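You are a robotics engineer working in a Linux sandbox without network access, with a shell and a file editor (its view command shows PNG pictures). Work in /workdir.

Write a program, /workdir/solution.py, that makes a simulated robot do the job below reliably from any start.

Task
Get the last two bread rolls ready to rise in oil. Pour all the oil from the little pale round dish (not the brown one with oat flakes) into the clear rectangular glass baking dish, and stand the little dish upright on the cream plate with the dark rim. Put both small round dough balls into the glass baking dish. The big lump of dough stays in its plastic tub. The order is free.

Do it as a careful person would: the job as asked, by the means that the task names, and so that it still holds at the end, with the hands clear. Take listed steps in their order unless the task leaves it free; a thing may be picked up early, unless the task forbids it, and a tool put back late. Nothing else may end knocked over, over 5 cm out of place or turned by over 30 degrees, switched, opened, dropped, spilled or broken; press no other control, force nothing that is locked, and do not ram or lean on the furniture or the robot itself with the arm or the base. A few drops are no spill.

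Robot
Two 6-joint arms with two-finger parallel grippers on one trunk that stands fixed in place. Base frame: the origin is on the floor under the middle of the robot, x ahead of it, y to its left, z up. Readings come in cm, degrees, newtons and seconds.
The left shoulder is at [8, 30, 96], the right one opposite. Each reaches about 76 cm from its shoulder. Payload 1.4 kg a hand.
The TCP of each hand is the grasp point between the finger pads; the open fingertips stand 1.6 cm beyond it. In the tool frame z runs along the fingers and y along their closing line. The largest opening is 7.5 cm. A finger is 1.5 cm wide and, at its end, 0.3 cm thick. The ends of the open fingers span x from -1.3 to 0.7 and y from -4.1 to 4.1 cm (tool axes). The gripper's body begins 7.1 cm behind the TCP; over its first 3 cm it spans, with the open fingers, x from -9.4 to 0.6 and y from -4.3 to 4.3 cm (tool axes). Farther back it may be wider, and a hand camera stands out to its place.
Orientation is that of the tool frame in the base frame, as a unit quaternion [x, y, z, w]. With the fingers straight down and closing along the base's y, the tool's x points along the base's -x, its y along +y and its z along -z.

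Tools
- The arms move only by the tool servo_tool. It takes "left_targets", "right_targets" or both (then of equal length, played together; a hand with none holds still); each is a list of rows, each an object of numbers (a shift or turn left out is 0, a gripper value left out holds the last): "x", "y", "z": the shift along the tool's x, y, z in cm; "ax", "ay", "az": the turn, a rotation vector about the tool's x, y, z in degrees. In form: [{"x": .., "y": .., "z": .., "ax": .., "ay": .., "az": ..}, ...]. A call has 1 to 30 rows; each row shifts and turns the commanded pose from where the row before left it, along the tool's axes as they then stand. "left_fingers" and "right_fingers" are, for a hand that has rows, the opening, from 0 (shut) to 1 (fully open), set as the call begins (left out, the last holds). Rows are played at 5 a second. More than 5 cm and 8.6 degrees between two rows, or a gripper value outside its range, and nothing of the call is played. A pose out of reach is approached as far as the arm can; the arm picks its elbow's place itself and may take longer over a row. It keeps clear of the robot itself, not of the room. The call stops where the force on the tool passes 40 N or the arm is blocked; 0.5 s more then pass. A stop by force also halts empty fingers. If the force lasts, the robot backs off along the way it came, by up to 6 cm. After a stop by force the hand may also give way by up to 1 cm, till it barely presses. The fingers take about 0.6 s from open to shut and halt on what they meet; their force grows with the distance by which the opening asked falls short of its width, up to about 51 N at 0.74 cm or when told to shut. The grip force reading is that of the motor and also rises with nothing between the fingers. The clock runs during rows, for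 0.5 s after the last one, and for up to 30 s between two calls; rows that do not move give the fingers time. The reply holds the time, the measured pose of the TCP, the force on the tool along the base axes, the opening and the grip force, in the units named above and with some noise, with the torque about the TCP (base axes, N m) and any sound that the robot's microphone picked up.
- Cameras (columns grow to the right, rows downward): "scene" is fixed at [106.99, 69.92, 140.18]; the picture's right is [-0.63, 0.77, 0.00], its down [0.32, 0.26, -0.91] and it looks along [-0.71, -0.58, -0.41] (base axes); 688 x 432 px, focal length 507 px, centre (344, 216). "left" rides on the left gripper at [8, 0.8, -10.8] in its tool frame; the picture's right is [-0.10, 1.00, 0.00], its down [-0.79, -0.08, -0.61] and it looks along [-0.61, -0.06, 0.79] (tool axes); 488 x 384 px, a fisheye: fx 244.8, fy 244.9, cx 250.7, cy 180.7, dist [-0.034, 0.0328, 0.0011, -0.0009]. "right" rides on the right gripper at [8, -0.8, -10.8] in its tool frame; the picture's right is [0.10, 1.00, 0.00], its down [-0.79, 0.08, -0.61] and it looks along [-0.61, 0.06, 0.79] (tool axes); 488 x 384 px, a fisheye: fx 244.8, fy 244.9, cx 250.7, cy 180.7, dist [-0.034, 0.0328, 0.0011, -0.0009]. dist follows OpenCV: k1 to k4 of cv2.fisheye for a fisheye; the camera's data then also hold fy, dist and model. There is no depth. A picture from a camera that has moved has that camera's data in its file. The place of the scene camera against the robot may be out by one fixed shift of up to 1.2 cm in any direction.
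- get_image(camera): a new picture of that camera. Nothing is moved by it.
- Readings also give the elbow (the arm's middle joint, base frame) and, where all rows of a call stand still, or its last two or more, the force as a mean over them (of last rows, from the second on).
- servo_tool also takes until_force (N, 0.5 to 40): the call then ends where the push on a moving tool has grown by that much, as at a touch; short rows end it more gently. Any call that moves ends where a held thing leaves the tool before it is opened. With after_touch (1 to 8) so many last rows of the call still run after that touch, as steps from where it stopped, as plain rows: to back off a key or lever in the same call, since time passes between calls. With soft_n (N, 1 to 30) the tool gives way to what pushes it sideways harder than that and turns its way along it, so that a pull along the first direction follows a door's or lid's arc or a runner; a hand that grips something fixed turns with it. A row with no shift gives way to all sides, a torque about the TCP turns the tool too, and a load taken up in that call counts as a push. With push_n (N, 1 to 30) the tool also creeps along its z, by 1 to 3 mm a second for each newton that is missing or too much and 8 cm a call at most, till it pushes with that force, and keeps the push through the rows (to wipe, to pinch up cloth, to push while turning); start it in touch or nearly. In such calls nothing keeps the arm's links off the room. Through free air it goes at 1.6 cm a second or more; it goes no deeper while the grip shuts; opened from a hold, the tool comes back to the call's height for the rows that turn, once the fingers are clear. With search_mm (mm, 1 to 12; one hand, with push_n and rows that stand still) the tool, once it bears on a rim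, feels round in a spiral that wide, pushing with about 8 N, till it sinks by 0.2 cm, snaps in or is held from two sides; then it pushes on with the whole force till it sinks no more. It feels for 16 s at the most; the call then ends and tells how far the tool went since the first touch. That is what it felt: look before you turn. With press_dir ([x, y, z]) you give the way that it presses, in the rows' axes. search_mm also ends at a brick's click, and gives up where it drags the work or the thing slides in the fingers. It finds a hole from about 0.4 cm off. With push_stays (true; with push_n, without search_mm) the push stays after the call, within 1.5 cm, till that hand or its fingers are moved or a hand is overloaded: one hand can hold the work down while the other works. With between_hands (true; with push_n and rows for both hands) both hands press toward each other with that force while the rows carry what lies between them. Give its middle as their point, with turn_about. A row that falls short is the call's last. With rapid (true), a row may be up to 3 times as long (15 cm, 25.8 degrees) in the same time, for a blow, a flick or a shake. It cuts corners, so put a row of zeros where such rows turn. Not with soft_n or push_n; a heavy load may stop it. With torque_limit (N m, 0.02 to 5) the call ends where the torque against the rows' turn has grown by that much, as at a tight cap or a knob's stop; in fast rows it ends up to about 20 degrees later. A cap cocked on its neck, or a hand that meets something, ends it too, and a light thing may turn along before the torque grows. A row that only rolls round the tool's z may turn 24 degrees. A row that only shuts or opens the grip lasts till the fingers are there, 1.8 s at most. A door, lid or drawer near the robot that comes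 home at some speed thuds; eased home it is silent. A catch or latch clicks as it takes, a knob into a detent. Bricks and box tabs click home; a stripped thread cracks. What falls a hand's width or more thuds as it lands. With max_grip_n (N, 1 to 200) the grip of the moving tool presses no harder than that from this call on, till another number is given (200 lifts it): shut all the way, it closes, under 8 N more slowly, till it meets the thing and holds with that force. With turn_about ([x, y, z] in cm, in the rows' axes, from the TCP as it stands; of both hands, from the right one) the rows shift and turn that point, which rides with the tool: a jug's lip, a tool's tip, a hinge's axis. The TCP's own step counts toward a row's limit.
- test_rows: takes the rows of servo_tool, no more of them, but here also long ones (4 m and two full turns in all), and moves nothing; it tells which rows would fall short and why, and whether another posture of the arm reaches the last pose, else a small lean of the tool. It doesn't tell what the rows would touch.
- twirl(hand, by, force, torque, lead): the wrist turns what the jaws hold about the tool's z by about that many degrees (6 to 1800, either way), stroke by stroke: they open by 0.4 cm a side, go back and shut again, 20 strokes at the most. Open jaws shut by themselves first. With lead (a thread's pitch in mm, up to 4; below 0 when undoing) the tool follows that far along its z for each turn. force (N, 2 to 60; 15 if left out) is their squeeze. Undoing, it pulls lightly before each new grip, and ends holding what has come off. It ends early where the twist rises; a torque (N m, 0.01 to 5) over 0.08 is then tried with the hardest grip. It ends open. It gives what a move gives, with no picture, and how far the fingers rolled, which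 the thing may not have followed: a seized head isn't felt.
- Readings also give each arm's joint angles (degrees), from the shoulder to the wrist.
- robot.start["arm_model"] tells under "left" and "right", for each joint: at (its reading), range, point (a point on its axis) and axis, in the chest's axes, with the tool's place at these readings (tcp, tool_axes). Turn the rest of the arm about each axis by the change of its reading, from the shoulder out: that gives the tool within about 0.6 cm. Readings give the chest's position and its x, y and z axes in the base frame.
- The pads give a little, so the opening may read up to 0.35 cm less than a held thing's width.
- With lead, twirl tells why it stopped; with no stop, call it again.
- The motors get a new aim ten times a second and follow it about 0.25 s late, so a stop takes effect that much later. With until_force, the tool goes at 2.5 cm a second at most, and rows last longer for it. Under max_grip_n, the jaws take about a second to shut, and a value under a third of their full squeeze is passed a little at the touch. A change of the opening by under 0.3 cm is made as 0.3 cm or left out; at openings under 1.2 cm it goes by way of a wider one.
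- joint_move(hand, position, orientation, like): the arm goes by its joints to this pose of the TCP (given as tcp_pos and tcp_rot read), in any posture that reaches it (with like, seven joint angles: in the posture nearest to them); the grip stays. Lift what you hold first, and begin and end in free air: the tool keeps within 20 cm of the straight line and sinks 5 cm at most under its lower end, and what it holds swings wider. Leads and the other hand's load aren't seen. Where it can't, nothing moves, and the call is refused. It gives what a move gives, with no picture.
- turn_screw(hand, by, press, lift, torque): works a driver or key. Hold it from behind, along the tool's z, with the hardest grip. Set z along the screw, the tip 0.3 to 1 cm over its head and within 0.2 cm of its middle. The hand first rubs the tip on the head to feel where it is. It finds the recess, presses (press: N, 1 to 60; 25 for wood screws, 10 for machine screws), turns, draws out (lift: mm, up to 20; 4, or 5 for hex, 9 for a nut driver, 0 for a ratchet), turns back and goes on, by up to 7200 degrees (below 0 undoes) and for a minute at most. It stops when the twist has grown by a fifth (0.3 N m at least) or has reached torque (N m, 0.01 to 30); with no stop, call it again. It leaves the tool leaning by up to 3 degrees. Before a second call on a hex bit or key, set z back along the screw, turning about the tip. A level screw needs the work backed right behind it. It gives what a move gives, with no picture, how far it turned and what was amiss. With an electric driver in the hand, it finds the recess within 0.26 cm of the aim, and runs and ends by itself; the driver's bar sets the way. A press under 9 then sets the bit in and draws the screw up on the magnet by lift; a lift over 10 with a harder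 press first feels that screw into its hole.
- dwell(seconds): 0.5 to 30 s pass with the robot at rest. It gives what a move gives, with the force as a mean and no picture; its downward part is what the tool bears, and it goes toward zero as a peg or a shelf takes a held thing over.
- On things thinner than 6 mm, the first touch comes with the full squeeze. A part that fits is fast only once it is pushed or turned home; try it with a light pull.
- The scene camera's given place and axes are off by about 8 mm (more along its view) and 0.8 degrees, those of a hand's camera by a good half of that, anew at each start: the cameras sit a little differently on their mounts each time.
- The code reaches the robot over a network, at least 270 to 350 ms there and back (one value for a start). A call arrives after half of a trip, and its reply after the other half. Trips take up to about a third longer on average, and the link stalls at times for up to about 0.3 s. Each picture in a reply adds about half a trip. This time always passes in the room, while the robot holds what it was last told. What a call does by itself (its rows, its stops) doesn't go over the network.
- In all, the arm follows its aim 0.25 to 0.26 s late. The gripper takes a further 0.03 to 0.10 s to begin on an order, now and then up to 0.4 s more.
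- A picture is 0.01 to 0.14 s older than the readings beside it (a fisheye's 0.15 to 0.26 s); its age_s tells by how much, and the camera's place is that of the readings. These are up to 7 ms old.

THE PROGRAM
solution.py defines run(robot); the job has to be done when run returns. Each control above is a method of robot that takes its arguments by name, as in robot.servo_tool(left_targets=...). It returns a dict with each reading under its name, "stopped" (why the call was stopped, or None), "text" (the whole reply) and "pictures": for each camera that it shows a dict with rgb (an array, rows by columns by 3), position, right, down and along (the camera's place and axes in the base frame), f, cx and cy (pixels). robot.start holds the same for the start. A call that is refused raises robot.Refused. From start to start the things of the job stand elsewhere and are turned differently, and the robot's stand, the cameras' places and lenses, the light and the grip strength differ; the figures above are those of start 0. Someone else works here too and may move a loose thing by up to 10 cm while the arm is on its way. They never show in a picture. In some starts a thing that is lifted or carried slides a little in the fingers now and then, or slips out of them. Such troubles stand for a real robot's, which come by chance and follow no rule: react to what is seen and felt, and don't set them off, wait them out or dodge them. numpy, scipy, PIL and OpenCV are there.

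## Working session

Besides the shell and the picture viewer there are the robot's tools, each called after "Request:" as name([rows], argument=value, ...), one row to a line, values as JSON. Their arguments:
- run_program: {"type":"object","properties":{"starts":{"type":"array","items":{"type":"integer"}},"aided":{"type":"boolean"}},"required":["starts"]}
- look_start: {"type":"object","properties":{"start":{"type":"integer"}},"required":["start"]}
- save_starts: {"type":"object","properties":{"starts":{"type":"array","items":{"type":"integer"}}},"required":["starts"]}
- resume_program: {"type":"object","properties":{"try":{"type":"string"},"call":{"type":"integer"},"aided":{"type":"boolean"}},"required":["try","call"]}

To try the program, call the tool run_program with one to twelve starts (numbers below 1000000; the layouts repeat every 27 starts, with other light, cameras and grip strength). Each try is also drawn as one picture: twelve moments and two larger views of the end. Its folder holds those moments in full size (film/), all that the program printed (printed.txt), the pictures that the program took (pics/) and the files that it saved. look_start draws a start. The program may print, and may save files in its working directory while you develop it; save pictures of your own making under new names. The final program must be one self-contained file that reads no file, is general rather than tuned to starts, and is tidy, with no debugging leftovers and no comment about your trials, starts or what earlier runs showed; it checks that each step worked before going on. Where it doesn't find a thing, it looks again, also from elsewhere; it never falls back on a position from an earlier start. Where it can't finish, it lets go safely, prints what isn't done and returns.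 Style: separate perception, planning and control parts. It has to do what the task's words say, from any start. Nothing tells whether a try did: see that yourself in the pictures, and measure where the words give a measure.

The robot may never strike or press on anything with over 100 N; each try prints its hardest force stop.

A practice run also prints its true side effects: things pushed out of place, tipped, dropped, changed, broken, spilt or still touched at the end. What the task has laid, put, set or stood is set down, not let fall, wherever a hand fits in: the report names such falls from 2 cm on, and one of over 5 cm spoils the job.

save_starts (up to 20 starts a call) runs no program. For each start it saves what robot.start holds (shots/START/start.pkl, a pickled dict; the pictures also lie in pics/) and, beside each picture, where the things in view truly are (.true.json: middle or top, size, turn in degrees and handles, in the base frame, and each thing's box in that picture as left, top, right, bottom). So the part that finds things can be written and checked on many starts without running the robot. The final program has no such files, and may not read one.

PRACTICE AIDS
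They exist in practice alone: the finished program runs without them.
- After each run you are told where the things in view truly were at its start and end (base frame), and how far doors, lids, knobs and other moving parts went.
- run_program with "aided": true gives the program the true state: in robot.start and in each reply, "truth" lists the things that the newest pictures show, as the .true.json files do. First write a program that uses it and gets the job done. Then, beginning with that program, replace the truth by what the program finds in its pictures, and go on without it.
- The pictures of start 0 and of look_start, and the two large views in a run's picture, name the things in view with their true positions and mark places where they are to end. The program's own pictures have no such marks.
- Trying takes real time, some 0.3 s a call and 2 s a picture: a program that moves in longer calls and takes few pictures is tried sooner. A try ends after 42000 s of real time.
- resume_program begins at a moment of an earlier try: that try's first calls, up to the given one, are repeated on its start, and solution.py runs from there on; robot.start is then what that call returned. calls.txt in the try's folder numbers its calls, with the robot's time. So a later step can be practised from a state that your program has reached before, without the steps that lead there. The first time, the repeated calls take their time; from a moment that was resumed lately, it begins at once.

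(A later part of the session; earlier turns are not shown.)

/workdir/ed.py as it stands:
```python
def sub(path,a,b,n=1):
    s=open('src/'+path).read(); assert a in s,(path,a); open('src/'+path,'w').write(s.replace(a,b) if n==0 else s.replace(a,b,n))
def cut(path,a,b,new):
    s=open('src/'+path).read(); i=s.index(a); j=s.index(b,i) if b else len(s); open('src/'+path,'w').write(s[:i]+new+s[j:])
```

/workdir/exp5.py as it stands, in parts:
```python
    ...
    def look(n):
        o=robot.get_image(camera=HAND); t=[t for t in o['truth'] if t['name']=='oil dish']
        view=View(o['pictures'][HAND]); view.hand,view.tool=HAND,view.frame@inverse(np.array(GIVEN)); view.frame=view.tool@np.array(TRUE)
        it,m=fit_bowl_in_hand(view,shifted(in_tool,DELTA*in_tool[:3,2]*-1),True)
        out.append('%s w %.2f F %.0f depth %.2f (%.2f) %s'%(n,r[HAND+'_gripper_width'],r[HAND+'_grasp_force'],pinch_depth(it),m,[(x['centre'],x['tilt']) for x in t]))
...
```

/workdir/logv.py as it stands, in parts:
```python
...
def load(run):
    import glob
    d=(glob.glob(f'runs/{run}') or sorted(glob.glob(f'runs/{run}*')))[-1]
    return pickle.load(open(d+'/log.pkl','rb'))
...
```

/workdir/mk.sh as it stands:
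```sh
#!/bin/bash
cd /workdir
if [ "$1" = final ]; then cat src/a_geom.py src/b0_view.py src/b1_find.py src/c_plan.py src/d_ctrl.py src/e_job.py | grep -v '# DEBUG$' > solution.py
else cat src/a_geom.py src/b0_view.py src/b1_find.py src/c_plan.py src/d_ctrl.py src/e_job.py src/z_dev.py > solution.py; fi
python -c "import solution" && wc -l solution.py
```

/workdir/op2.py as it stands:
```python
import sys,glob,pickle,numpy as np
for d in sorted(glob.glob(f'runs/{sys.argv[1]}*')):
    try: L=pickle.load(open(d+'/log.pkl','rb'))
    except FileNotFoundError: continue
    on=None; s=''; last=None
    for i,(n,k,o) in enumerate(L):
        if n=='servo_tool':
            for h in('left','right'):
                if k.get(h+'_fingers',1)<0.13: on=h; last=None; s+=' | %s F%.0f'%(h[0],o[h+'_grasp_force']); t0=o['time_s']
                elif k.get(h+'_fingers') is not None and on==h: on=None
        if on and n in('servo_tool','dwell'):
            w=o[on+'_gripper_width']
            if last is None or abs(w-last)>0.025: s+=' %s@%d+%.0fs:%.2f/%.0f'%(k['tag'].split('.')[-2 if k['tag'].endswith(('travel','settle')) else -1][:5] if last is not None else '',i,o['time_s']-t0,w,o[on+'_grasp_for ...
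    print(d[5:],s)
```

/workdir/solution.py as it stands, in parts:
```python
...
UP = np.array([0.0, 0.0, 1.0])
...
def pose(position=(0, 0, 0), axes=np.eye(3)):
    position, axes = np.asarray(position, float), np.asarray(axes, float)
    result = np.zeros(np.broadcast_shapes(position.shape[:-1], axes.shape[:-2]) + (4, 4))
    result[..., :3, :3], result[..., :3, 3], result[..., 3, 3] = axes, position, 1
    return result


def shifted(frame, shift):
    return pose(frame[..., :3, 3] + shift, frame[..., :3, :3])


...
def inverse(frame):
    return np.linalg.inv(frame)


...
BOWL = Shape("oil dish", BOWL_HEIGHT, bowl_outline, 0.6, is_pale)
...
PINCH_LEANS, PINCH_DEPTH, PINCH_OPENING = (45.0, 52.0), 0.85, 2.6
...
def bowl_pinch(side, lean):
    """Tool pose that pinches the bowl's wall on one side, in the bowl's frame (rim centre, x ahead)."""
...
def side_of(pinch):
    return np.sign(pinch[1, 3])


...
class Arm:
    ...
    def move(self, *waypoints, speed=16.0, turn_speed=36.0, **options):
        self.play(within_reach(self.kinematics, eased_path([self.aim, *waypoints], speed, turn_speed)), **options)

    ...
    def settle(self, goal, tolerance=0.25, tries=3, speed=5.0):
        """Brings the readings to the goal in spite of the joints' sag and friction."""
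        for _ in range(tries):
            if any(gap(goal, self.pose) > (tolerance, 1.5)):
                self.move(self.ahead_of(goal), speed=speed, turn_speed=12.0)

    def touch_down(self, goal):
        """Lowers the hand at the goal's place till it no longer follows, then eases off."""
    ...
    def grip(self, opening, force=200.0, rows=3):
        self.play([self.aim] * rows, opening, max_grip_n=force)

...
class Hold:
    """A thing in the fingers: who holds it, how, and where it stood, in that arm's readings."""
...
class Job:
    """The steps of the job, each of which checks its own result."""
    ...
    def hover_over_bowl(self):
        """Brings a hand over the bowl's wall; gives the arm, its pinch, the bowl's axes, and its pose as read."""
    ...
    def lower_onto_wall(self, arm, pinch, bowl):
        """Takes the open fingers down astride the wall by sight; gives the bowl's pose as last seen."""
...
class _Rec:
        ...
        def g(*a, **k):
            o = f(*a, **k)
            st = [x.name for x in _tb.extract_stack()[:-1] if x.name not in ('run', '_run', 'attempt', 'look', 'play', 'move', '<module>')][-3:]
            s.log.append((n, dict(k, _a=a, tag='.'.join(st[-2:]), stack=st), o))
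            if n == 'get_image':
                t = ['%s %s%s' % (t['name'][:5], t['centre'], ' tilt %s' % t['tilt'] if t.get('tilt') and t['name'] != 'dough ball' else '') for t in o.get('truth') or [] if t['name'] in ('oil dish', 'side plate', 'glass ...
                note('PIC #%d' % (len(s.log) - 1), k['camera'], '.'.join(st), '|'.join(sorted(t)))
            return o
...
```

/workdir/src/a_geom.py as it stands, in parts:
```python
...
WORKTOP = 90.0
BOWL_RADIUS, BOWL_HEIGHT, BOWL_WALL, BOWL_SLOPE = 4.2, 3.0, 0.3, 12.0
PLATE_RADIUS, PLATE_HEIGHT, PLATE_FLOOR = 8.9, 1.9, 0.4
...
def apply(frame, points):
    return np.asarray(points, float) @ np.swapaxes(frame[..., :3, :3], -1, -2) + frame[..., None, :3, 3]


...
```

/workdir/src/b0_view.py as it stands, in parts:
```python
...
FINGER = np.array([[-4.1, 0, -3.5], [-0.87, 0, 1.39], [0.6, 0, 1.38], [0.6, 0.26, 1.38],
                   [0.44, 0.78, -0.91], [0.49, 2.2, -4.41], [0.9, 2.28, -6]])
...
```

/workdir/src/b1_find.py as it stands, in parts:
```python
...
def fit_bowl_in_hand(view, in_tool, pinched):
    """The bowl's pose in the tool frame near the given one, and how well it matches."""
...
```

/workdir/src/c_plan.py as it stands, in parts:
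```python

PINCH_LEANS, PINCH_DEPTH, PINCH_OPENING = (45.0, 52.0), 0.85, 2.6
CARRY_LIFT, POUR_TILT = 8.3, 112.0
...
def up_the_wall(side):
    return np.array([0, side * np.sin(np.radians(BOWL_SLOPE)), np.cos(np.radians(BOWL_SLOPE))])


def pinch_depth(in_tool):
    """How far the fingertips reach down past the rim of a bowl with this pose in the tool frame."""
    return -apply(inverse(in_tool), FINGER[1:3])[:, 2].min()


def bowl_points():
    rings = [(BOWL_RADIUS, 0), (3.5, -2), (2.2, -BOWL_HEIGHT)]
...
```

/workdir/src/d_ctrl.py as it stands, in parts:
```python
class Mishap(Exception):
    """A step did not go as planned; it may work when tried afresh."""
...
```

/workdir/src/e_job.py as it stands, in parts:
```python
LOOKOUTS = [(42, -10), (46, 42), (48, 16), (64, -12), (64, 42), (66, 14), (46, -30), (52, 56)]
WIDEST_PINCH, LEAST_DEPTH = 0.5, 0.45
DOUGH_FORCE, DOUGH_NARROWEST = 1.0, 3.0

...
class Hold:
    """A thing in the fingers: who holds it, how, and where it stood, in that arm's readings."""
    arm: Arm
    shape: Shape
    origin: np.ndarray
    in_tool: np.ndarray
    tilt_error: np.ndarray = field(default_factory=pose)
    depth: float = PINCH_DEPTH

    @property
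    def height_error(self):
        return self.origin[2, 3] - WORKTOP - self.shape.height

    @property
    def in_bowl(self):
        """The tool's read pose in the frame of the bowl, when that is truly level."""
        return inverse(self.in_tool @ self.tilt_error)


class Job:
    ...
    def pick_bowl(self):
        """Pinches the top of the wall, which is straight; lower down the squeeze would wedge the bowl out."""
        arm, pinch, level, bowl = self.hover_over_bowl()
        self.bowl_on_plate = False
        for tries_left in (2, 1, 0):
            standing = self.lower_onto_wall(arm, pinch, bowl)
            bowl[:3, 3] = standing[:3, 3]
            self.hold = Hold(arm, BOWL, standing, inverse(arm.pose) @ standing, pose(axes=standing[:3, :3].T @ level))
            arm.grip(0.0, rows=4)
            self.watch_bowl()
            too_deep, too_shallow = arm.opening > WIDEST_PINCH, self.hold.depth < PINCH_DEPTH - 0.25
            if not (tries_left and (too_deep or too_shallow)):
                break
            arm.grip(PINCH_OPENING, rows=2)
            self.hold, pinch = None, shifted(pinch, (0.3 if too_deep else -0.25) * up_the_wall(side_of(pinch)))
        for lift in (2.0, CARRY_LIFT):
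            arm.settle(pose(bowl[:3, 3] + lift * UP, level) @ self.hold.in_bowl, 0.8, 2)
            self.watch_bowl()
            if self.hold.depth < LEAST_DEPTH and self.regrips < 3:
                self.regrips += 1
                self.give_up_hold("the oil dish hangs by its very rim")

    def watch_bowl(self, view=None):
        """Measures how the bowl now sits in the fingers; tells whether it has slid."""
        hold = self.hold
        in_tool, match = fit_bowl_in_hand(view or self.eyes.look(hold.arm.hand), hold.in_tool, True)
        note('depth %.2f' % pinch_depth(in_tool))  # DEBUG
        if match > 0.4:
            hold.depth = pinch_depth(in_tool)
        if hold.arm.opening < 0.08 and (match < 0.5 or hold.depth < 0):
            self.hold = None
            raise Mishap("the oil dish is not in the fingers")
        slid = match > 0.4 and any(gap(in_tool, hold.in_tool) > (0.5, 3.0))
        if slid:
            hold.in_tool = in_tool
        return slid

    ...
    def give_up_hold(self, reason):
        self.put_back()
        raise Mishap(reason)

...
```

Request:
run_program(starts=[250313,820555,904117,31999,1001,1002,1003,1004,1005,1006], aided=true)

```text
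start 250313: the program ran to its end; ended at 138 s after 57 calls; force stops 0; side effects: none; picture: runs/034_start250313/film.png
truly, at the start (base frame, cm): oil dish middle [45.2, -2.5, 91.5], turned 5.0 degrees; glass baking dish middle [54.9, 24.7, 92.7], turned 2.0 degrees; side plate middle [62.0, 0.0, 90.9], turned -90.0 degrees; dough ball middle [60.9, 46.1, 91.5]; glass dish top [54.9, 24.7, 90.5], turned 2.0 degrees; dough ball middle [48.0, 45.9, 91.5]; right bench cupboard drawer middle [60.0, -25.0, 77.9], slid to 0.0 (shut 0.0, open 47.5)
truly, at the end (base frame, cm): oil dish middle [61.7, 0.1, 91.9], turned 27.0 degrees; glass baking dish middle [54.9, 24.7, 92.7], turned 2.0 degrees; side plate middle [62.0, 0.0, 90.9], turned -90.0 degrees; dough ball middle [60.9, 46.1, 91.5]; glass dish top [54.9, 24.7, 90.5], turned 2.0 degrees; dough ball middle [48.0, 45.9, 91.5]
truly, parts that move: right bench cupboard drawer slides from 0 (shut) to 475 (open) mm: 0 at the start, 0 to 0 on the way, 0 at the end; middle bench cupboard drawer slides from 0 (shut) to 475 (open) mm: 0 at the start, 0 to 0 on the way, 0 at the end
Not done: only 0 of the 2 dough balls are seen in the glass dish

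start 820555: the program ran to its end; ended at 131 s after 59 calls; force stops 0; side effects: none; picture: runs/034_start820555/film.png
truly, at the start (base frame, cm): oil dish middle [45.1, 0.7, 91.5], turned 170.0 degrees; glass baking dish middle [56.0, 20.0, 92.7], turned 0.0 degrees; side plate middle [62.0, -5.0, 90.9], turned -90.0 degrees; dough ball middle [60.9, 41.1, 91.5]; glass dish top [56.0, 20.0, 90.5], turned 0.0 degrees; dough ball middle [48.0, 40.9, 91.5]; right bench cupboard drawer middle [60.0, -30.0, 77.9], slid to 0.0 (shut 0.0, open 47.5); middle bench cupboard drawer middle [60.0, 30.0, 77.9], slid to 0.0 (shut 0.0, open 47.5)
truly, at the end (base frame, cm): oil dish middle [59.6, -3.6, 92.0], turned 145.0 degrees; glass baking dish middle [56.0, 20.0, 92.7], turned 0.0 degrees; side plate middle [62.0, -5.0, 90.9], turned -90.0 degrees; dough ball middle [60.9, 41.1, 91.5]; glass dish top [56.0, 20.0, 90.5], turned 0.0 degrees; dough ball middle [48.0, 40.9, 91.5]
truly, parts that move: right bench cupboard drawer slides from 0 (shut) to 475 (open) mm: 0 at the start, 0 to 0 on the way, 0 at the end; middle bench cupboard drawer slides from 0 (shut) to 475 (open) mm: 0 at the start, 0 to 0 on the way, 0 at the end
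Not done: only 0 of the 2 dough balls are seen in the glass dish

start 904117: the program ran to its end; ended at 134 s after 59 calls; force stops 0; side effects: spilled 15 ml or g; something was spilt; picture: runs/034_start904117/film.png
truly, at the start (base frame, cm): oil dish middle [44.1, -7.0, 91.5], turned 20.0 degrees; glass baking dish middle [50.3, 23.2, 92.7], turned 4.0 degrees; side plate middle [62.0, -5.0, 90.9], turned -90.0 degrees; dough ball middle [60.9, 41.1, 91.5]; glass dish top [50.3, 23.2, 90.5], turned 4.0 degrees; dough ball middle [48.0, 40.9, 91.5]; right bench cupboard drawer middle [60.0, -30.0, 77.9], slid to 0.0 (shut 0.0, open 47.5)
truly, at the end (base frame, cm): oil dish middle [60.7, -4.3, 91.9], turned 53.0 degrees; glass baking dish middle [50.3, 23.2, 92.7], turned 4.0 degrees; side plate middle [62.0, -5.0, 90.9], turned -90.0 degrees; dough ball middle [60.9, 41.1, 91.5]; glass dish top [50.3, 23.2, 90.5], turned 4.0 degrees; dough ball middle [48.0, 40.9, 91.5]
truly, parts that move: right bench cupboard drawer slides from 0 (shut) to 475 (open) mm: 0 at the start, 0 to 0 on the way, 0 at the end; middle bench cupboard drawer slides from 0 (shut) to 475 (open) mm: 0 at the start, 0 to 0 on the way, 0 at the end
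Not done: only 0 of the 2 dough balls are seen in the glass dish

start 31999: the program ran to its end; ended at 121 s after 56 calls; force stops 0; side effects: none; picture: runs/034_start31999/film.png
truly, at the start (base frame, cm): oil dish middle [39.4, -14.9, 91.5], turned -123.0 degrees; glass baking dish middle [52.6, 15.8, 92.7], turned 2.0 degrees; side plate middle [62.0, -10.0, 90.9], turned -90.0 degrees; dough ball middle [60.9, 36.1, 91.5]; glass dish top [52.6, 15.8, 90.5], turned 2.0 degrees; dough ball middle [48.0, 35.9, 91.5]; right bench cupboard drawer middle [60.0, -35.0, 77.9], slid to 0.0 (shut 0.0, open 47.5); middle bench cupboard drawer middle [60.0, 25.0, 77.9], slid to 0.0 (shut 0.0, open 47.5)
truly, at the end (base frame, cm): oil dish middle [62.7, -10.1, 91.9], turned -135.0 degrees; glass baking dish middle [52.6, 15.8, 92.7], turned 2.0 degrees; side plate middle [62.0, -10.0, 90.9], turned -90.0 degrees; dough ball middle [60.9, 36.1, 91.5]; glass dish top [52.6, 15.8, 90.5], turned 2.0 degrees; dough ball middle [48.0, 35.9, 91.5]
truly, parts that move: right bench cupboard drawer slides from 0 (shut) to 475 (open) mm: 0 at the start, 0 to 0 on the way, 0 at the end; middle bench cupboard drawer slides from 0 (shut) to 475 (open) mm: 0 at the start, 0 to 0 on the way, 0 at the end
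Not done: only 0 of the 2 dough balls are seen in the glass dish

start 1001: the program ran to its end; ended at 134 s after 61 calls; force stops 0; side effects: none; picture: runs/034_start1001/film.png
truly, at the start (base frame, cm): oil dish middle [46.6, 0.8, 91.5], turned -172.0 degrees; glass baking dish middle [53.5, 29.2, 92.7], turned 175.0 degrees; side plate middle [62.0, 0.0, 90.9], turned -90.0 degrees; dough ball middle [60.9, 46.1, 91.5]; glass dish top [53.5, 29.2, 90.5], turned 175.0 degrees; dough ball middle [48.0, 45.9, 91.5]; right bench cupboard drawer middle [60.0, -25.0, 77.9], slid to 0.0 (shut 0.0, open 47.5)
truly, at the end (base frame, cm): oil dish middle [62.6, -0.6, 91.9], turned -156.0 degrees; glass baking dish middle [53.5, 29.2, 92.7], turned 175.0 degrees; side plate middle [62.0, 0.0, 90.9], turned -90.0 degrees; dough ball middle [60.9, 46.1, 91.5]; glass dish top [53.5, 29.2, 90.5], turned 175.0 degrees; dough ball middle [48.0, 45.9, 91.5]
truly, parts that move: right bench cupboard drawer slides from 0 (shut) to 475 (open) mm: 0 at the start, 0 to 0 on the way, 0 at the end; middle bench cupboard drawer slides from 0 (shut) to 475 (open) mm: 0 at the start, 0 to 0 on the way, 0 at the end
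Not done: only 0 of the 2 dough balls are seen in the glass dish

start 1002: the program ran to its end; ended at 143 s after 66 calls; force stops 0; side effects: none; picture: runs/034_start1002/film.png
truly, at the start (base frame, cm): oil dish middle [36.1, -14.0, 91.5], turned 47.0 degrees; glass baking dish middle [46.4, 20.5, 92.7], turned 177.0 degrees; side plate middle [57.0, -5.0, 90.9], turned -90.0 degrees; dough ball middle [55.9, 41.1, 91.5]; glass dish top [46.4, 20.5, 90.5], turned 177.0 degrees; dough ball middle [43.0, 40.9, 91.5]; right bench cupboard drawer middle [55.0, -30.0, 77.9], slid to 0.0 (shut 0.0, open 47.5); middle bench cupboard drawer middle [55.0, 30.0, 77.9], slid to 0.0 (shut 0.0, open 47.5)
truly, at the end (base frame, cm): oil dish middle [57.3, -5.3, 91.9], turned 102.0 degrees; glass baking dish middle [46.4, 20.5, 92.7], turned 177.0 degrees; side plate middle [57.0, -5.0, 90.9], turned -90.0 degrees; dough ball middle [55.9, 41.1, 91.5]; glass dish top [46.4, 20.5, 90.5], turned 177.0 degrees; dough ball middle [43.0, 40.9, 91.5]
truly, parts that move: right bench cupboard drawer slides from 0 (shut) to 475 (open) mm: 0 at the start, 0 to 0 on the way, 0 at the end; middle bench cupboard drawer slides from 0 (shut) to 475 (open) mm: 0 at the start, 0 to 0 on the way, 0 at the end
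Not done: only 0 of the 2 dough balls are seen in the glass dish

start 1003: the program ran to its end; ended at 122 s after 62 calls; force stops 0; side effects: none; picture: runs/034_start1003/film.png
truly, at the start (base frame, cm): oil dish middle [39.4, -14.9, 91.5], turned -123.0 degrees; glass baking dish middle [52.6, 15.8, 92.7], turned 2.0 degrees; side plate middle [62.0, -10.0, 90.9], turned -90.0 degrees; dough ball middle [60.9, 36.1, 91.5]; glass dish top [52.6, 15.8, 90.5], turned 2.0 degrees; dough ball middle [48.0, 35.9, 91.5]; right bench cupboard drawer middle [60.0, -35.0, 77.9], slid to 0.0 (shut 0.0, open 47.5); middle bench cupboard drawer middle [60.0, 25.0, 77.9], slid to 0.0 (shut 0.0, open 47.5)
truly, at the end (base frame, cm): oil dish middle [62.4, -9.8, 91.9], turned -133.0 degrees; glass baking dish middle [52.6, 15.8, 92.7], turned 2.0 degrees; side plate middle [62.0, -10.0, 90.9], turned -90.0 degrees; dough ball middle [60.9, 36.1, 91.5]; glass dish top [52.6, 15.8, 90.5], turned 2.0 degrees; dough ball middle [48.0, 35.9, 91.5]
truly, parts that move: right bench cupboard drawer slides from 0 (shut) to 475 (open) mm: 0 at the start, 0 to 0 on the way, 0 at the end; middle bench cupboard drawer slides from 0 (shut) to 475 (open) mm: 0 at the start, 0 to 0 on the way, 0 at the end
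Not done: only 0 of the 2 dough balls are seen in the glass dish

start 1004: the program ran to its end; ended at 145 s after 61 calls; force stops 0; side effects: none; picture: runs/034_start1004/film.png
truly, at the start (base frame, cm): oil dish middle [46.4, -0.9, 91.5], turned 14.0 degrees; glass baking dish middle [51.8, 26.5, 92.7], turned -166.0 degrees; side plate middle [62.0, 0.0, 90.9], turned -90.0 degrees; dough ball middle [60.9, 46.1, 91.5]; glass dish top [51.8, 26.5, 90.5], turned -166.0 degrees; dough ball middle [48.0, 45.9, 91.5]; right bench cupboard drawer middle [60.0, -25.0, 77.9], slid to 0.0 (shut 0.0, open 47.5)
truly, at the end (base frame, cm): oil dish middle [61.7, 0.1, 91.9], turned -5.0 degrees; glass baking dish middle [51.8, 26.5, 92.7], turned -166.0 degrees; side plate middle [62.0, 0.0, 90.9], turned -90.0 degrees; dough ball middle [60.9, 46.1, 91.5]; glass dish top [51.8, 26.5, 90.5], turned -166.0 degrees; dough ball middle [48.0, 45.9, 91.5]
truly, parts that move: right bench cupboard drawer slides from 0 (shut) to 475 (open) mm: 0 at the start, 0 to 0 on the way, 0 at the end; middle bench cupboard drawer slides from 0 (shut) to 475 (open) mm: 0 at the start, 0 to 0 on the way, 0 at the end
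Not done: only 0 of the 2 dough balls are seen in the glass dish

start 1005: the program ran to its end; ended at 141 s after 60 calls; force stops 0; side effects: none; picture: runs/034_start1005/film.png
truly, at the start (base frame, cm): oil dish middle [42.8, -11.2, 91.5], turned 175.0 degrees; glass baking dish middle [52.9, 20.3, 92.7], turned -6.0 degrees; side plate middle [62.0, -5.0, 90.9], turned -90.0 degrees; dough ball middle [60.9, 41.1, 91.5]; glass dish top [52.9, 20.3, 90.5], turned -6.0 degrees; dough ball middle [48.0, 40.9, 91.5]; right bench cupboard drawer middle [60.0, -30.0, 77.9], slid to 0.0 (shut 0.0, open 47.5)
truly, at the end (base frame, cm): oil dish middle [62.0, -4.7, 91.9], turned -132.0 degrees; glass baking dish middle [52.9, 20.3, 92.7], turned -6.0 degrees; side plate middle [62.0, -5.0, 90.9], turned -90.0 degrees; dough ball middle [60.9, 41.1, 91.5]; glass dish top [52.9, 20.3, 90.5], turned -6.0 degrees; dough ball middle [48.0, 40.9, 91.5]
truly, parts that move: right bench cupboard drawer slides from 0 (shut) to 475 (open) mm: 0 at the start, 0 to 0 on the way, 0 at the end; middle bench cupboard drawer slides from 0 (shut) to 475 (open) mm: 0 at the start, 0 to 0 on the way, 0 at the end
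Not done: only 0 of the 2 dough balls are seen in the glass dish

start 1006: the program ran to its end; ended at 110 s after 53 calls; force stops 0; side effects: none; picture: runs/034_start1006/film.png
truly, at the start (base frame, cm): oil dish middle [40.5, -10.7, 91.5], turned 40.0 degrees; glass baking dish middle [52.5, 14.8, 92.7], turned 178.0 degrees; side plate middle [62.0, -10.0, 90.9], turned -90.0 degrees; dough ball middle [60.9, 36.1, 91.5]; glass dish top [52.5, 14.8, 90.5], turned 178.0 degrees; dough ball middle [48.0, 35.9, 91.5]; right bench cupboard drawer middle [60.0, -35.0, 77.9], slid to 0.0 (shut 0.0, open 47.5); middle bench cupboard drawer middle [60.0, 25.0, 77.9], slid to 0.0 (shut 0.0, open 47.5)
truly, at the end (base frame, cm): oil dish middle [62.4, -9.5, 91.9], turned 22.0 degrees; glass baking dish middle [52.5, 14.8, 92.7], turned 178.0 degrees; side plate middle [62.0, -10.0, 90.9], turned -90.0 degrees; dough ball middle [60.9, 36.1, 91.5]; glass dish top [52.5, 14.8, 90.5], turned 178.0 degrees; dough ball middle [48.0, 35.9, 91.5]
truly, parts that move: right bench cupboard drawer slides from 0 (shut) to 475 (open) mm: 0 at the start, 0 to 0 on the way, 0 at the end; middle bench cupboard drawer slides from 0 (shut) to 475 (open) mm: 0 at the start, 0 to 0 on the way, 0 at the end
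Not done: only 0 of the 2 dough balls are seen in the glass dish
```

```bash
cd /workdir; python op2.py 034 | cut -c1-250; for d in runs/034_*; do echo "$d $(grep -E '^depth' $d/dbg.txt | cut -c7- | tr '\n' ' ') | $(grep -oE "watch_bowl.*oil d [^|]*" $d/dbg.txt | sed -E 's/.*oil d \[[^]]*\] ?//; s/tilt //; s/^$/0/' | tr '\n' ' ')"; done; grep -nE "PIC.*watch|bowl in hand|depth|left t=|pour" runs/034_start904117/dbg.txt | sed -n 8,40p | cut -c1-260
```

```text
034_start1001  | l F57 @24+0s:1.04/57 pick_@26+2s:1.00/57 pour@36+26s:0.96/57
034_start1002  | l F58 @27+0s:1.09/58 pick_@29+2s:1.01/59
034_start1003  | r F56 @21+0s:1.01/56 stand@42+49s:0.98/57
034_start1004  | l F58 @24+0s:0.97/58 pour@32+16s:0.85/57
034_start1005  | l F59 @26+0s:1.00/59 pick_@31+9s:0.96/59
034_start1006  | r F56 @21+0s:1.03/56 pour@36+40s:0.98/55
034_start250313  | l F52 @22+0s:1.06/52 pick_@25+5s:1.02/52 pour@33+26s:0.99/53
034_start31999  | r F57 @22+0s:1.03/57 pick_@24+3s:0.99/57
034_start820555  | l F54 @24+0s:1.09/54 pick_@26+2s:1.01/54 pour@33+14s:0.90/54 pour@37+29s:0.84/54
034_start904117  | l F58 @23+0s:1.01/58 pour@31+16s:0.29/58 pour@37+29s:0.26/58 stand@44+52s:0.22/58
runs/034_start1001 2.19 2.05 2.07 2.09 2.10 2.10 2.03  | 1 6 2 2 112 3 
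runs/034_start1002 2.17 2.07 2.13 2.02 2.04 1.95 2.04 2.01  | 1 7 2 2 2 109 2 
runs/034_start1003 2.16 2.16 2.15 2.08 2.08 2.15 2.08 2.11 2.10  | 1 2 2 3 1 114 3 
runs/034_start1004 2.00 2.04 2.05 1.79 1.83 1.83 1.83 1.85  | 3 4 2 1 3 113 4 
runs/034_start1005 2.04 2.07 2.18 2.19 2.20 2.20 2.23  | 1 2 4 0 112 1 
runs/034_start1006 2.22 2.16 2.15 2.11 2.20 2.22 2.19  | 2 1 2 1 109 2 
runs/034_start250313 2.13 2.10 2.14 2.16 2.14 2.17 2.14  | 1 1 3 2 112 7 
runs/034_start31999 2.10 2.09 2.09 2.04 2.05 2.03 2.07  | 1 2 4 2 115 3 
runs/034_start820555 2.21 2.01 2.10 1.86 1.54 1.63 1.56  | 1 8 0 2 106 6 
runs/034_start904117 2.13 2.15 2.19 0.90 0.76 0.90 0.91 0.84  | 0 4 2 3 3 111 3 
42:  left t=46.7 aim [45.58 -3.72 91.29] lag [ 0.2  -0.12  1.01] [-1.  -0.9 -0.5] open 1.01 F [-2.7, 2.6, 2.1] 
43:PIC #24 left do_oil.pick_bowl.watch_bowl dough [48.0, 40.9, 91.5]|dough [60.9, 41.1, 91.5]|glass [50.3, 23.2, 92.7]|oil d [44.1, -7.2, 91.5]|side  [62.0, -5.0, 90.9]
44:bowl in hand 0.63 [ 0.36  0.04 -0.21  0.43 -0.88]
45:depth 2.13
46:  left t=48.9 aim [45.4  -3.6  93.05] lag [ 0.08 -0.02 -0.6 ] [-0.3  0.1 -0.1] open 0.99 F [0.4, 2.1, -1.0] 
47:  left t=50.6 aim [45.52 -3.7  94.66] lag [-0.39  0.53 -1.8 ] [1.7 2.4 0.1] open 0.99 F [-4.2, 3.6, -4.0] 
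48:PIC #27 left do_oil.pick_bowl.watch_bowl dough [48.0, 40.9, 91.5]|dough [60.9, 41.1, 91.5]|glass [50.3, 23.2, 92.7]|oil d [43.4, -6.6, 91.9] tilt 4|side  [62.0, -5.0, 90.9]
49:bowl in hand 0.67 [ 0.39  0.06 -0.22  0.94 -1.17]
50:depth 2.15
51:  left t=54.6 aim [ 45.99  -4.25 102.16] lag [-0.13  0.38 -1.73] [1.9 1.8 0. ] open 0.99 F [-2.0, 1.7, -3.7] 
52:PIC #29 left do_oil.pick_bowl.watch_bowl dough [48.0, 40.9, 91.5]|dough [60.9, 41.1, 91.5]|glass [50.3, 23.2, 92.7]|oil d [44.1, -7.3, 99.4] tilt 2|side  [62.0, -5.0, 90.9]
53:bowl in hand 0.69 [ 0.41  0.06 -0.23  1.77  0.2 ]
54:depth 2.19
55:PIC #30 scene do_oil.pour.glance dough [48.0, 40.9, 91.5]|dough [60.9, 41.1, 91.5]|glass [50.3, 23.2, 92.7]|oil d [44.1, -7.3, 99.5] tilt 2|side  [62.0, -5.0, 90.9]
58:pour [ 55.36  23.73   2.77 -37.23 -65.  ] 8.912241931874004
59:  left t=63.2 aim [ 52.51  31.18 100.36] lag [-0.48 -0.08 -0.64] [ 0.4  1.3 -0.1] open 0.29 F [0.0, 1.1, -0.1] 
60:PIC #32 left do_oil.pour.watch_bowl dough [48.0, 40.9, 91.5]|dough [60.9, 41.1, 91.5]|glass [50.3, 23.2, 92.7]|oil d [52.7, 27.0, 97.8] tilt 3|side  [62.0, -5.0, 90.9]
61:bowl in hand 0.68 [ 1.12  0.02  0.88  0.62 -6.11]
62:depth 0.90
63:PIC #33 scene do_oil.pour.glance dough [48.0, 40.9, 91.5]|dough [60.9, 41.1, 91.5]|glass [50.3, 23.2, 92.7]|oil d [52.7, 27.0, 97.8] tilt 3|side  [62.0, -5.0, 90.9]
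66:pour [ 55.37  23.7   22.74 -22.26 -95.  ] 8.769683382348656
67:  left t=67.3 aim [ 52.11  31.36 101.74] lag [-0.46  0.2  -0.46] [ 0.   1.3 -0.4] open 0.29 F [-4.0, 0.2, -3.4] 
68:PIC #35 left do_oil.pour.watch_bowl dough [48.0, 40.9, 91.5]|dough [60.9, 41.1, 91.5]|glass [50.3, 23.2, 92.7]|oil d [53.4, 28.0, 99.4] tilt 3|side  [62.0, -5.0, 90.9]
69:bowl in hand 0.70 [-0.06 -0.05  0.21 -0.47 -1.75]
70:depth 0.76
71:PIC #36 scene do_oil.pour.glance dough [48.0, 40.9, 91.5]|dough [60.9, 41.1, 91.5]|glass [50.3, 23.2, 92.7]|oil d [53.4, 28.0, 99.4] tilt 3|side  [62.0, -5.0, 90.9]
74:  left t=81.7 aim [ 53.06  20.9  105.76] lag [0.05 0.32 0.14] [-0.2  0.6  0.8] open 0.26 F [1.9, -1.0, 1.0] 
76:PIC #40 left do_oil.pour.watch_bowl dough [48.0, 40.9, 91.5]|dough [60.9, 41.1, 91.5]|glass [50.3, 23.2, 92.7]|oil d [54.8, 24.0, 103.1] tilt 111|side  [62.0, -5.0, 90.9]
77:bowl in hand 0.69 [-0.    0.05 -0.08 -0.7  -0.57]
78:depth 0.90
79:  left t=92.5 aim [ 52.11  31.36 101.74] lag [-0.19  0.15 -0.68] [ 0.5  1.9 -0.3] open 0.26 F [4.7, 0.3, 1.5] 
80:PIC #42 left do_oil.stand_bowl_on_plate.watch_bowl dough [48.0, 40.9, 91.5]|dough [60.9, 41.1, 91.5]|glass [50.3, 23.2, 92.7]|oil d [53.7, 27.7, 99.1] tilt 3|side  [62.0, -5.0, 90.9]
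81:bowl in hand 0.71 [-0.    0.03 -0.04 -0.24 -0.22]
```

```bash
cd /workdir; cat > exp6.py <<'E'


def note(*a): pass
def run(robot):
    global PINCH_DEPTH, BOWL_SLOPE
    job = Job(robot); w = job.world; out = []
    T = {t['name']: t for t in robot.get_image(camera='scene')['truth']}
    w.plate = np.array([*T['side plate']['centre'][:2], 0.]); g = T['glass baking dish']
    w.glass = np.array([*g['centre'][:2], g.get('turn', g.get('yaw', 0.))]); job.poured = True
    job.glance = lambda: False; job.eyes.anchor = lambda *a: None
    c = T['oil dish']['centre']; fresh = True
    try:
        for k in range(CYCLES):
            name, PINCH_DEPTH, BOWL_SLOPE, gap_ = VARIANTS[k % len(VARIANTS)]
            if fresh:
                w.bowl = np.array([*c[:2], 0.]); arm, p0, level, bowl = job.hover_over_bowl(); side = side_of(p0); fresh = False
            pinch = bowl_pinch(side, 45.0)
            try:
                standing = job.lower_onto_wall(arm, pinch, bowl)
            except Mishap:
                c = [t for t in robot.get_image(camera=arm.hand)['truth'] if t['name'] == 'oil dish'][0]['centre']; fresh = True; out.append('(re)'); continue
            bowl[:3, 3] = standing[:3, 3]
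            h = job.hold = Hold(arm, BOWL, standing, inverse(arm.pose) @ standing, pose(axes=standing[:3, :3].T @ level))
            arm.grip(gap_, rows=4); ws = [arm.opening]
            try:
                arm.settle(pose(bowl[:3, 3] + LIFT * UP, level) @ h.in_bowl, 0.8, 2); ws.append(arm.opening)
                a = arm.aim
                for leg in range(LEGS):
                    arm.move(shifted(a, np.array([-2., -LEG, 0]) * (leg % 2 == 0)), speed=10.0); ws.append(arm.opening)
                lost = arm.opening < 0.08
            except Mishap as e:
                lost = True; ws.append(arm.opening)
            out.append('%s %s%s' % (name, ' '.join('%d' % round(100 * x) for x in ws), ' LOST' if lost else ''))
            if lost:
                job.hold = None; arm.grip(PINCH_OPENING, rows=2); arm.move(shifted(arm.aim, 10 * UP))
                t = [t for cam in ('scene', arm.hand) for t in robot.get_image(camera=cam)['truth'] if t['name'] == 'oil dish'][0]
                if t.get('tilt', 0) > 8: break
                c = t['centre']; fresh = True
            else:
                arm.touch_down(h.origin @ inverse(h.in_tool)); arm.grip(PINCH_OPENING, rows=2); job.hold = None
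    except Exception as e:
        out.append(repr(e))
    print(' | '.join(out))
E
cat > mk6.sh <<'E'
#!/bin/bash
cd /workdir; ./mk.sh final >/dev/null; cat exp6.py >> solution.py; printf '%s\n' "$@" >> solution.py; python -c "import solution"
E
chmod +x mk6.sh; python - <<'E'
import pickle
L=pickle.load(open('/workdir/runs/034_start1001/log.pkl','rb')); print([t for t in L[0][2]['truth'] if 'glass b' in t['name']])
E
./mk6.sh "CYCLES,LEGS,LEG,LIFT=12,2,14.0,4.0" "VARIANTS=[('deep',2.2,14.,0.),('deeper',2.55,16.,0.),('soft',0.85,12.,0.02),('shallow',0.85,12.,0.)]"
```

```text
[{'name': 'glass baking dish', 'centre': [53.5, 29.2, 92.7], 'size': [39.4, 23.8, 5.5], 'yaw': 175.0, 'tilt': 0, 'foot_top_z': [90.0, 95.5]}]
```

Request:
run_program(starts=[250313,904117,820555], aided=true)

```text
start 250313: the program ran to its end; ended at 454 s after 244 calls; force stops 0; side effects: spilled 9 ml or g; something was spilt; picture: runs/035_start250313/film.png
truly, at the start (base frame, cm): oil dish middle [45.2, -2.5, 91.5], turned 5.0 degrees; glass baking dish middle [54.9, 24.7, 92.7], turned 2.0 degrees; side plate middle [62.0, 0.0, 90.9], turned -90.0 degrees; dough ball middle [60.9, 46.1, 91.5]; glass dish top [54.9, 24.7, 90.5], turned 2.0 degrees; dough ball middle [48.0, 45.9, 91.5]; right bench cupboard drawer middle [60.0, -25.0, 77.9], slid to 0.0 (shut 0.0, open 47.5)
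truly, at the end (base frame, cm): oil dish middle [45.3, -5.3, 91.5], turned -52.0 degrees; glass baking dish middle [54.9, 24.7, 92.7], turned 2.0 degrees; side plate middle [62.0, 0.0, 90.9], turned -90.0 degrees; dough ball middle [60.9, 46.1, 91.5]; glass dish top [54.9, 24.7, 90.5], turned 2.0 degrees; dough ball middle [48.0, 45.9, 91.5]; right bench cupboard drawer middle [60.0, -25.0, 77.9], slid to 0.0 (shut 0.0, open 47.5); middle bench cupboard drawer middle [60.0, 35.0, 77.9], slid to 0.0 (shut 0.0, open 47.5)
truly, parts that move: right bench cupboard drawer slides from 0 (shut) to 475 (open) mm: 0 at the start, 0 to 0 on the way, 0 at the end; middle bench cupboard drawer slides from 0 (shut) to 475 (open) mm: 0 at the start, 0 to 0 on the way, 0 at the end
deep 102 102 102 102 | deeper 99 32 32 30 | soft 34 34 34 34 | shallow 29 29 27 27 | deep 101 99 99 99 | deeper 98 98 82 82 | soft 24 22 0 LOST | shallow 30 30 30 30 | deep 99 99 99 99 | deeper 102 102 102 102 | soft 35 35 34 34 | shallow 40 40 38 35

start 904117: the program ran to its end; ended at 406 s after 242 calls; force stops 0; side effects: spilled 7 ml or g; something was spilt; picture: runs/035_start904117/film.png
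truly, at the start (base frame, cm): oil dish middle [44.1, -7.0, 91.5], turned 20.0 degrees; glass baking dish middle [50.3, 23.2, 92.7], turned 4.0 degrees; side plate middle [62.0, -5.0, 90.9], turned -90.0 degrees; dough ball middle [60.9, 41.1, 91.5]; glass dish top [50.3, 23.2, 90.5], turned 4.0 degrees; dough ball middle [48.0, 40.9, 91.5]; right bench cupboard drawer middle [60.0, -30.0, 77.9], slid to 0.0 (shut 0.0, open 47.5)
truly, at the end (base frame, cm): oil dish middle [43.7, -8.6, 91.5], turned 21.0 degrees; glass baking dish middle [50.3, 23.2, 92.7], turned 4.0 degrees; side plate middle [62.0, -5.0, 90.9], turned -90.0 degrees; dough ball middle [60.9, 41.1, 91.5]; glass dish top [50.3, 23.2, 90.5], turned 4.0 degrees; dough ball middle [48.0, 40.9, 91.5]; right bench cupboard drawer middle [60.0, -30.0, 77.9], slid to 0.0 (shut 0.0, open 47.5); middle bench cupboard drawer middle [60.0, 30.0, 77.9], slid to 0.0 (shut 0.0, open 47.5)
truly, parts that move: right bench cupboard drawer slides from 0 (shut) to 475 (open) mm: 0 at the start, 0 to 0 on the way, 0 at the end; middle bench cupboard drawer slides from 0 (shut) to 475 (open) mm: 0 at the start, 0 to 0 on the way, 0 at the end
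deep 99 99 99 99 | deeper 99 99 99 97 | soft 33 33 0 LOST | shallow 42 40 40 40 | deep 95 92 92 92 | deeper 99 70 70 70 | soft 35 0 LOST | shallow 37 0 LOST | deep 99 99 99 99 | deeper 99 99 99 99 | soft 26 24 24 24 | shallow 29 29 29 29

start 820555: the program ran to its end; ended at 424 s after 239 calls; force stops 0; side effects: none; picture: runs/035_start820555/film.png
truly, at the start (base frame, cm): oil dish middle [45.1, 0.7, 91.5], turned 170.0 degrees; glass baking dish middle [56.0, 20.0, 92.7], turned 0.0 degrees; side plate middle [62.0, -5.0, 90.9], turned -90.0 degrees; dough ball middle [60.9, 41.1, 91.5]; glass dish top [56.0, 20.0, 90.5], turned 0.0 degrees; dough ball middle [48.0, 40.9, 91.5]; right bench cupboard drawer middle [60.0, -30.0, 77.9], slid to 0.0 (shut 0.0, open 47.5); middle bench cupboard drawer middle [60.0, 30.0, 77.9], slid to 0.0 (shut 0.0, open 47.5)
truly, at the end (base frame, cm): oil dish middle [45.9, 0.9, 91.5], turned -179.0 degrees; glass baking dish middle [56.0, 20.0, 92.7], turned 0.0 degrees; side plate middle [62.0, -5.0, 90.9], turned -90.0 degrees; dough ball middle [60.9, 41.1, 91.5]; glass dish top [56.0, 20.0, 90.5], turned 0.0 degrees; dough ball middle [48.0, 40.9, 91.5]; right bench cupboard drawer middle [60.0, -30.0, 77.9], slid to 0.0 (shut 0.0, open 47.5); middle bench cupboard drawer middle [60.0, 30.0, 77.9], slid to 0.0 (shut 0.0, open 47.5)
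truly, parts that move: right bench cupboard drawer slides from 0 (shut) to 475 (open) mm: 0 at the start, 0 to 0 on the way, 0 at the end; middle bench cupboard drawer slides from 0 (shut) to 475 (open) mm: 0 at the start, 0 to 0 on the way, 0 at the end
deep 97 82 76 76 | deeper 101 99 99 99 | soft 27 27 27 27 | shallow 27 27 27 27 | deep 101 101 101 97 | deeper 105 105 103 103 | soft 27 27 27 27 | shallow 34 34 34 34 | deep 105 105 105 105 | deeper 103 103 103 101 | soft 34 34 34 34 | shallow 36 36 36 32
```

```bash
cd /workdir; rm -rf old/src5; cp -r src old/src5; python - <<'E'
from ed import *
sub('a_geom.py','4.2, 3.0, 0.3, 12.0','4.2, 3.0, 0.3, 14.0')
sub('c_plan.py','(45.0, 52.0), 0.85, 2.6','(45.0, 52.0), 2.25, 2.6')
sub('c_plan.py','''def pinch_depth(in_tool):
    """How far the fingertips reach down past the rim of a bowl with this pose in the tool frame."""
    return -apply(inverse(in_tool), FINGER[1:3])[:, 2].min()


''','')
sub('e_job.py','WIDEST_PINCH, LEAST_DEPTH = 0.5, 0.45\n','''# The bowl's wall curves, so the opening tells how deep the fingers sit on it.
WIDEST_PINCH, SURE_PINCH, SLIPPING_PINCH, EMPTY_PINCH = 1.4, 0.93, 0.8, 0.08
''')
sub('e_job.py','    depth: float = PINCH_DEPTH\n','')
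sub('e_job.py','''        """Pinches the top of the wall, which is straight; lower down the squeeze would wedge the bowl out."""
''','''        """Pinches the wall nearly down to the floor, anew if the grip is poor, and lifts the bowl level."""
''')
sub('e_job.py','''            self.watch_bowl()
            too_deep, too_shallow = arm.opening > WIDEST_PINCH, self.hold.depth < PINCH_DEPTH - 0.25
            if not (tries_left and (too_deep or too_shallow)):
                break
            arm.grip(PINCH_OPENING, rows=2)
            self.hold, pinch = None, shifted(pinch, (0.3 if too_deep else -0.25) * up_the_wall(side_of(pinch)))
''','''            if SURE_PINCH < arm.opening < WIDEST_PINCH or not tries_left:
                break
            pinch = shifted(pinch, (0.3 if arm.opening > SURE_PINCH else -0.25) * up_the_wall(side_of(pinch)))
            arm.grip(PINCH_OPENING, rows=2)
            self.hold = None
        self.watch_bowl()
''')
sub('e_job.py','''            if self.hold.depth < LEAST_DEPTH and self.regrips < 3:
                self.regrips += 1
                self.give_up_hold("the oil dish hangs by its very rim")
''','''            if arm.opening < SLIPPING_PINCH and self.regrips < 3:
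                self.regrips += 1
                self.give_up_hold("the oil dish has slid down in the fingers")
''')
sub('e_job.py','''        in_tool, match = fit_bowl_in_hand(view or self.eyes.look(hold.arm.hand), hold.in_tool, True)
        note('depth %.2f' % pinch_depth(in_tool))  # DEBUG
        if match > 0.4:
            hold.depth = pinch_depth(in_tool)
        if hold.arm.opening < 0.08 and (match < 0.5 or hold.depth < 0):
            self.hold = None
            raise Mishap("the oil dish is not in the fingers")
''','''        if hold.arm.opening < EMPTY_PINCH:
            self.hold = None
            raise Mishap("the oil dish is not in the fingers")
        in_tool, match = fit_bowl_in_hand(view or self.eyes.look(hold.arm.hand), hold.in_tool, True)
''')
E
./mk.sh; grep -nE "detect glass|MISHAP" runs/027_start688880/dbg.txt | cut -c1-200 | head -20; ls runs/027_start688880/pics | grep scene | head -8; cat ev_find.py
```

```text
1336 solution.py
20:detect glass dish scene [('0.58*', [82.6, -9.0, -0.1]), ('0.55*', [53.2, 28.4, -4.3]), ('0.52*', [77.2, -31.2, -3.1])]
25:MISHAP no hand can get at the oil dish
44:detect glass dish scene [('0.59*', [82.4, -8.9, -0.2]), ('0.57', [85.8, -8.8, -1.1]), ('0.34', [87.2, -20.2, 71.2])]
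49:MISHAP no hand can get at the oil dish
68:detect glass dish scene [('0.57*', [82.6, -8.6, -1.3]), ('0.57', [85.8, -8.7, -1.1]), ('0.33', [87.2, -20.1, 71.0])]
73:MISHAP no hand can get at the oil dish
92:detect glass dish scene [('0.58*', [82.4, -8.8, -0.3]), ('0.56', [85.8, -8.8, -2.7]), ('0.32', [87.4, -20.1, 73.1])]
97:MISHAP no hand can get at the oil dish
116:detect glass dish scene [('0.58*', [85.8, -8.9, -1.2]), ('0.58', [82.4, -9.0, 0.2]), ('0.32', [87.1, -20.2, 71.2])]
121:MISHAP no hand can get at the oil dish
140:detect glass dish scene [('0.58*', [82.5, -8.9, -0.7]), ('0.55', [85.7, -8.8, -1.1]), ('0.34', [87.0, -20.2, 71.4])]
145:MISHAP no hand can get at the oil dish
164:detect glass dish scene [('0.57*', [82.6, -8.6, -2.3]), ('0.57', [85.9, -8.6, -1.4]), ('0.33', [87.3, -20.1, 71.1])]
169:MISHAP no hand can get at the oil dish
188:detect glass dish scene [('0.57*', [85.7, -8.6, -1.6]), ('0.57', [82.6, -8.7, -2.3]), ('0.30', [87.9, -20.0, 74.5])]
193:MISHAP no hand can get at the oil dish
196:detect glass dish scene [('0.59*', [82.5, -8.9, 0.1]), ('0.59', [82.5, -8.8, -0.2]), ('0.57', [85.7, -8.6, -1.4])]
212:detect glass dish scene [('0.60*', [82.6, -8.8, -0.2]), ('0.57', [85.8, -8.7, -1.9]), ('0.34', [87.1, -19.9, 71.7])]
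223:MISHAP the fingers did not get down round the dough ball
226:detect glass dish scene [('0.58*', [82.5, -8.8, -0.7]), ('0.56', [85.8, -8.8, -1.1]), ('0.33', [87.9, -20.1, 74.4])]
000_scene.json
000_scene.png
004_scene.json
004_scene.png
008_scene.json
008_scene.png
009_scene.json
009_scene.png
from dev import *
import time,types
def load_src(d):
    m=types.ModuleType('sol'+d[-1]); sys.modules[m.__name__]=m
    exec('\n'.join(open(f'{d}/{n}.py').read() for n in('a_geom','b0_view','b1_find')),m.__dict__); m.note=lambda *a:None; return m
O=load_src('old/src2'); S=load_src('src')
mounts={}
def hv(S,f):
    if f['cam']=='scene': return S.View(f['pic'])
    key=(f['run'],f['cam']); h=f['cam']
    if key not in mounts:
        s=pickle.load(open(f'runs/{f["run"]}/log.pkl','rb'))[0][2]
        T=S.tool_pose(s,h); V=S.View(s['pictures'][h])
        mounts[key]=(S.inverse(T)@V.frame,S.fit_mount(V,T,s[h+'_gripper_width']))
    n,m=mounts[key]; V=S.View(f['pic']); V.tool=V.frame@S.inverse(n); V.frame=V.tool@m
    return V
def one(M,f,name,p,reach,count):
    V=hv(M,f); t=time.process_time(); r=M.detect(V,getattr(M,name),M.around(p,reach),count); t=time.process_time()-t
    if not r: return '  none %.1fs'%t+' '*30
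    s=min(r,key=lambda s:M.distance(s.place,p)) if 'BALL' in name else r[0]
    return '%.2f err %5.1f %5.1f tilt %5.1f %5.1f %.1fs'%(s.match,*(s.place[:2]-p[:2]),*(s.to_readings[:2,2]*57.3),t)
if __name__=='__main__':
  import collections; print(collections.Counter(f['tag'] for f in frames('0*',None,['left','right'])))
```

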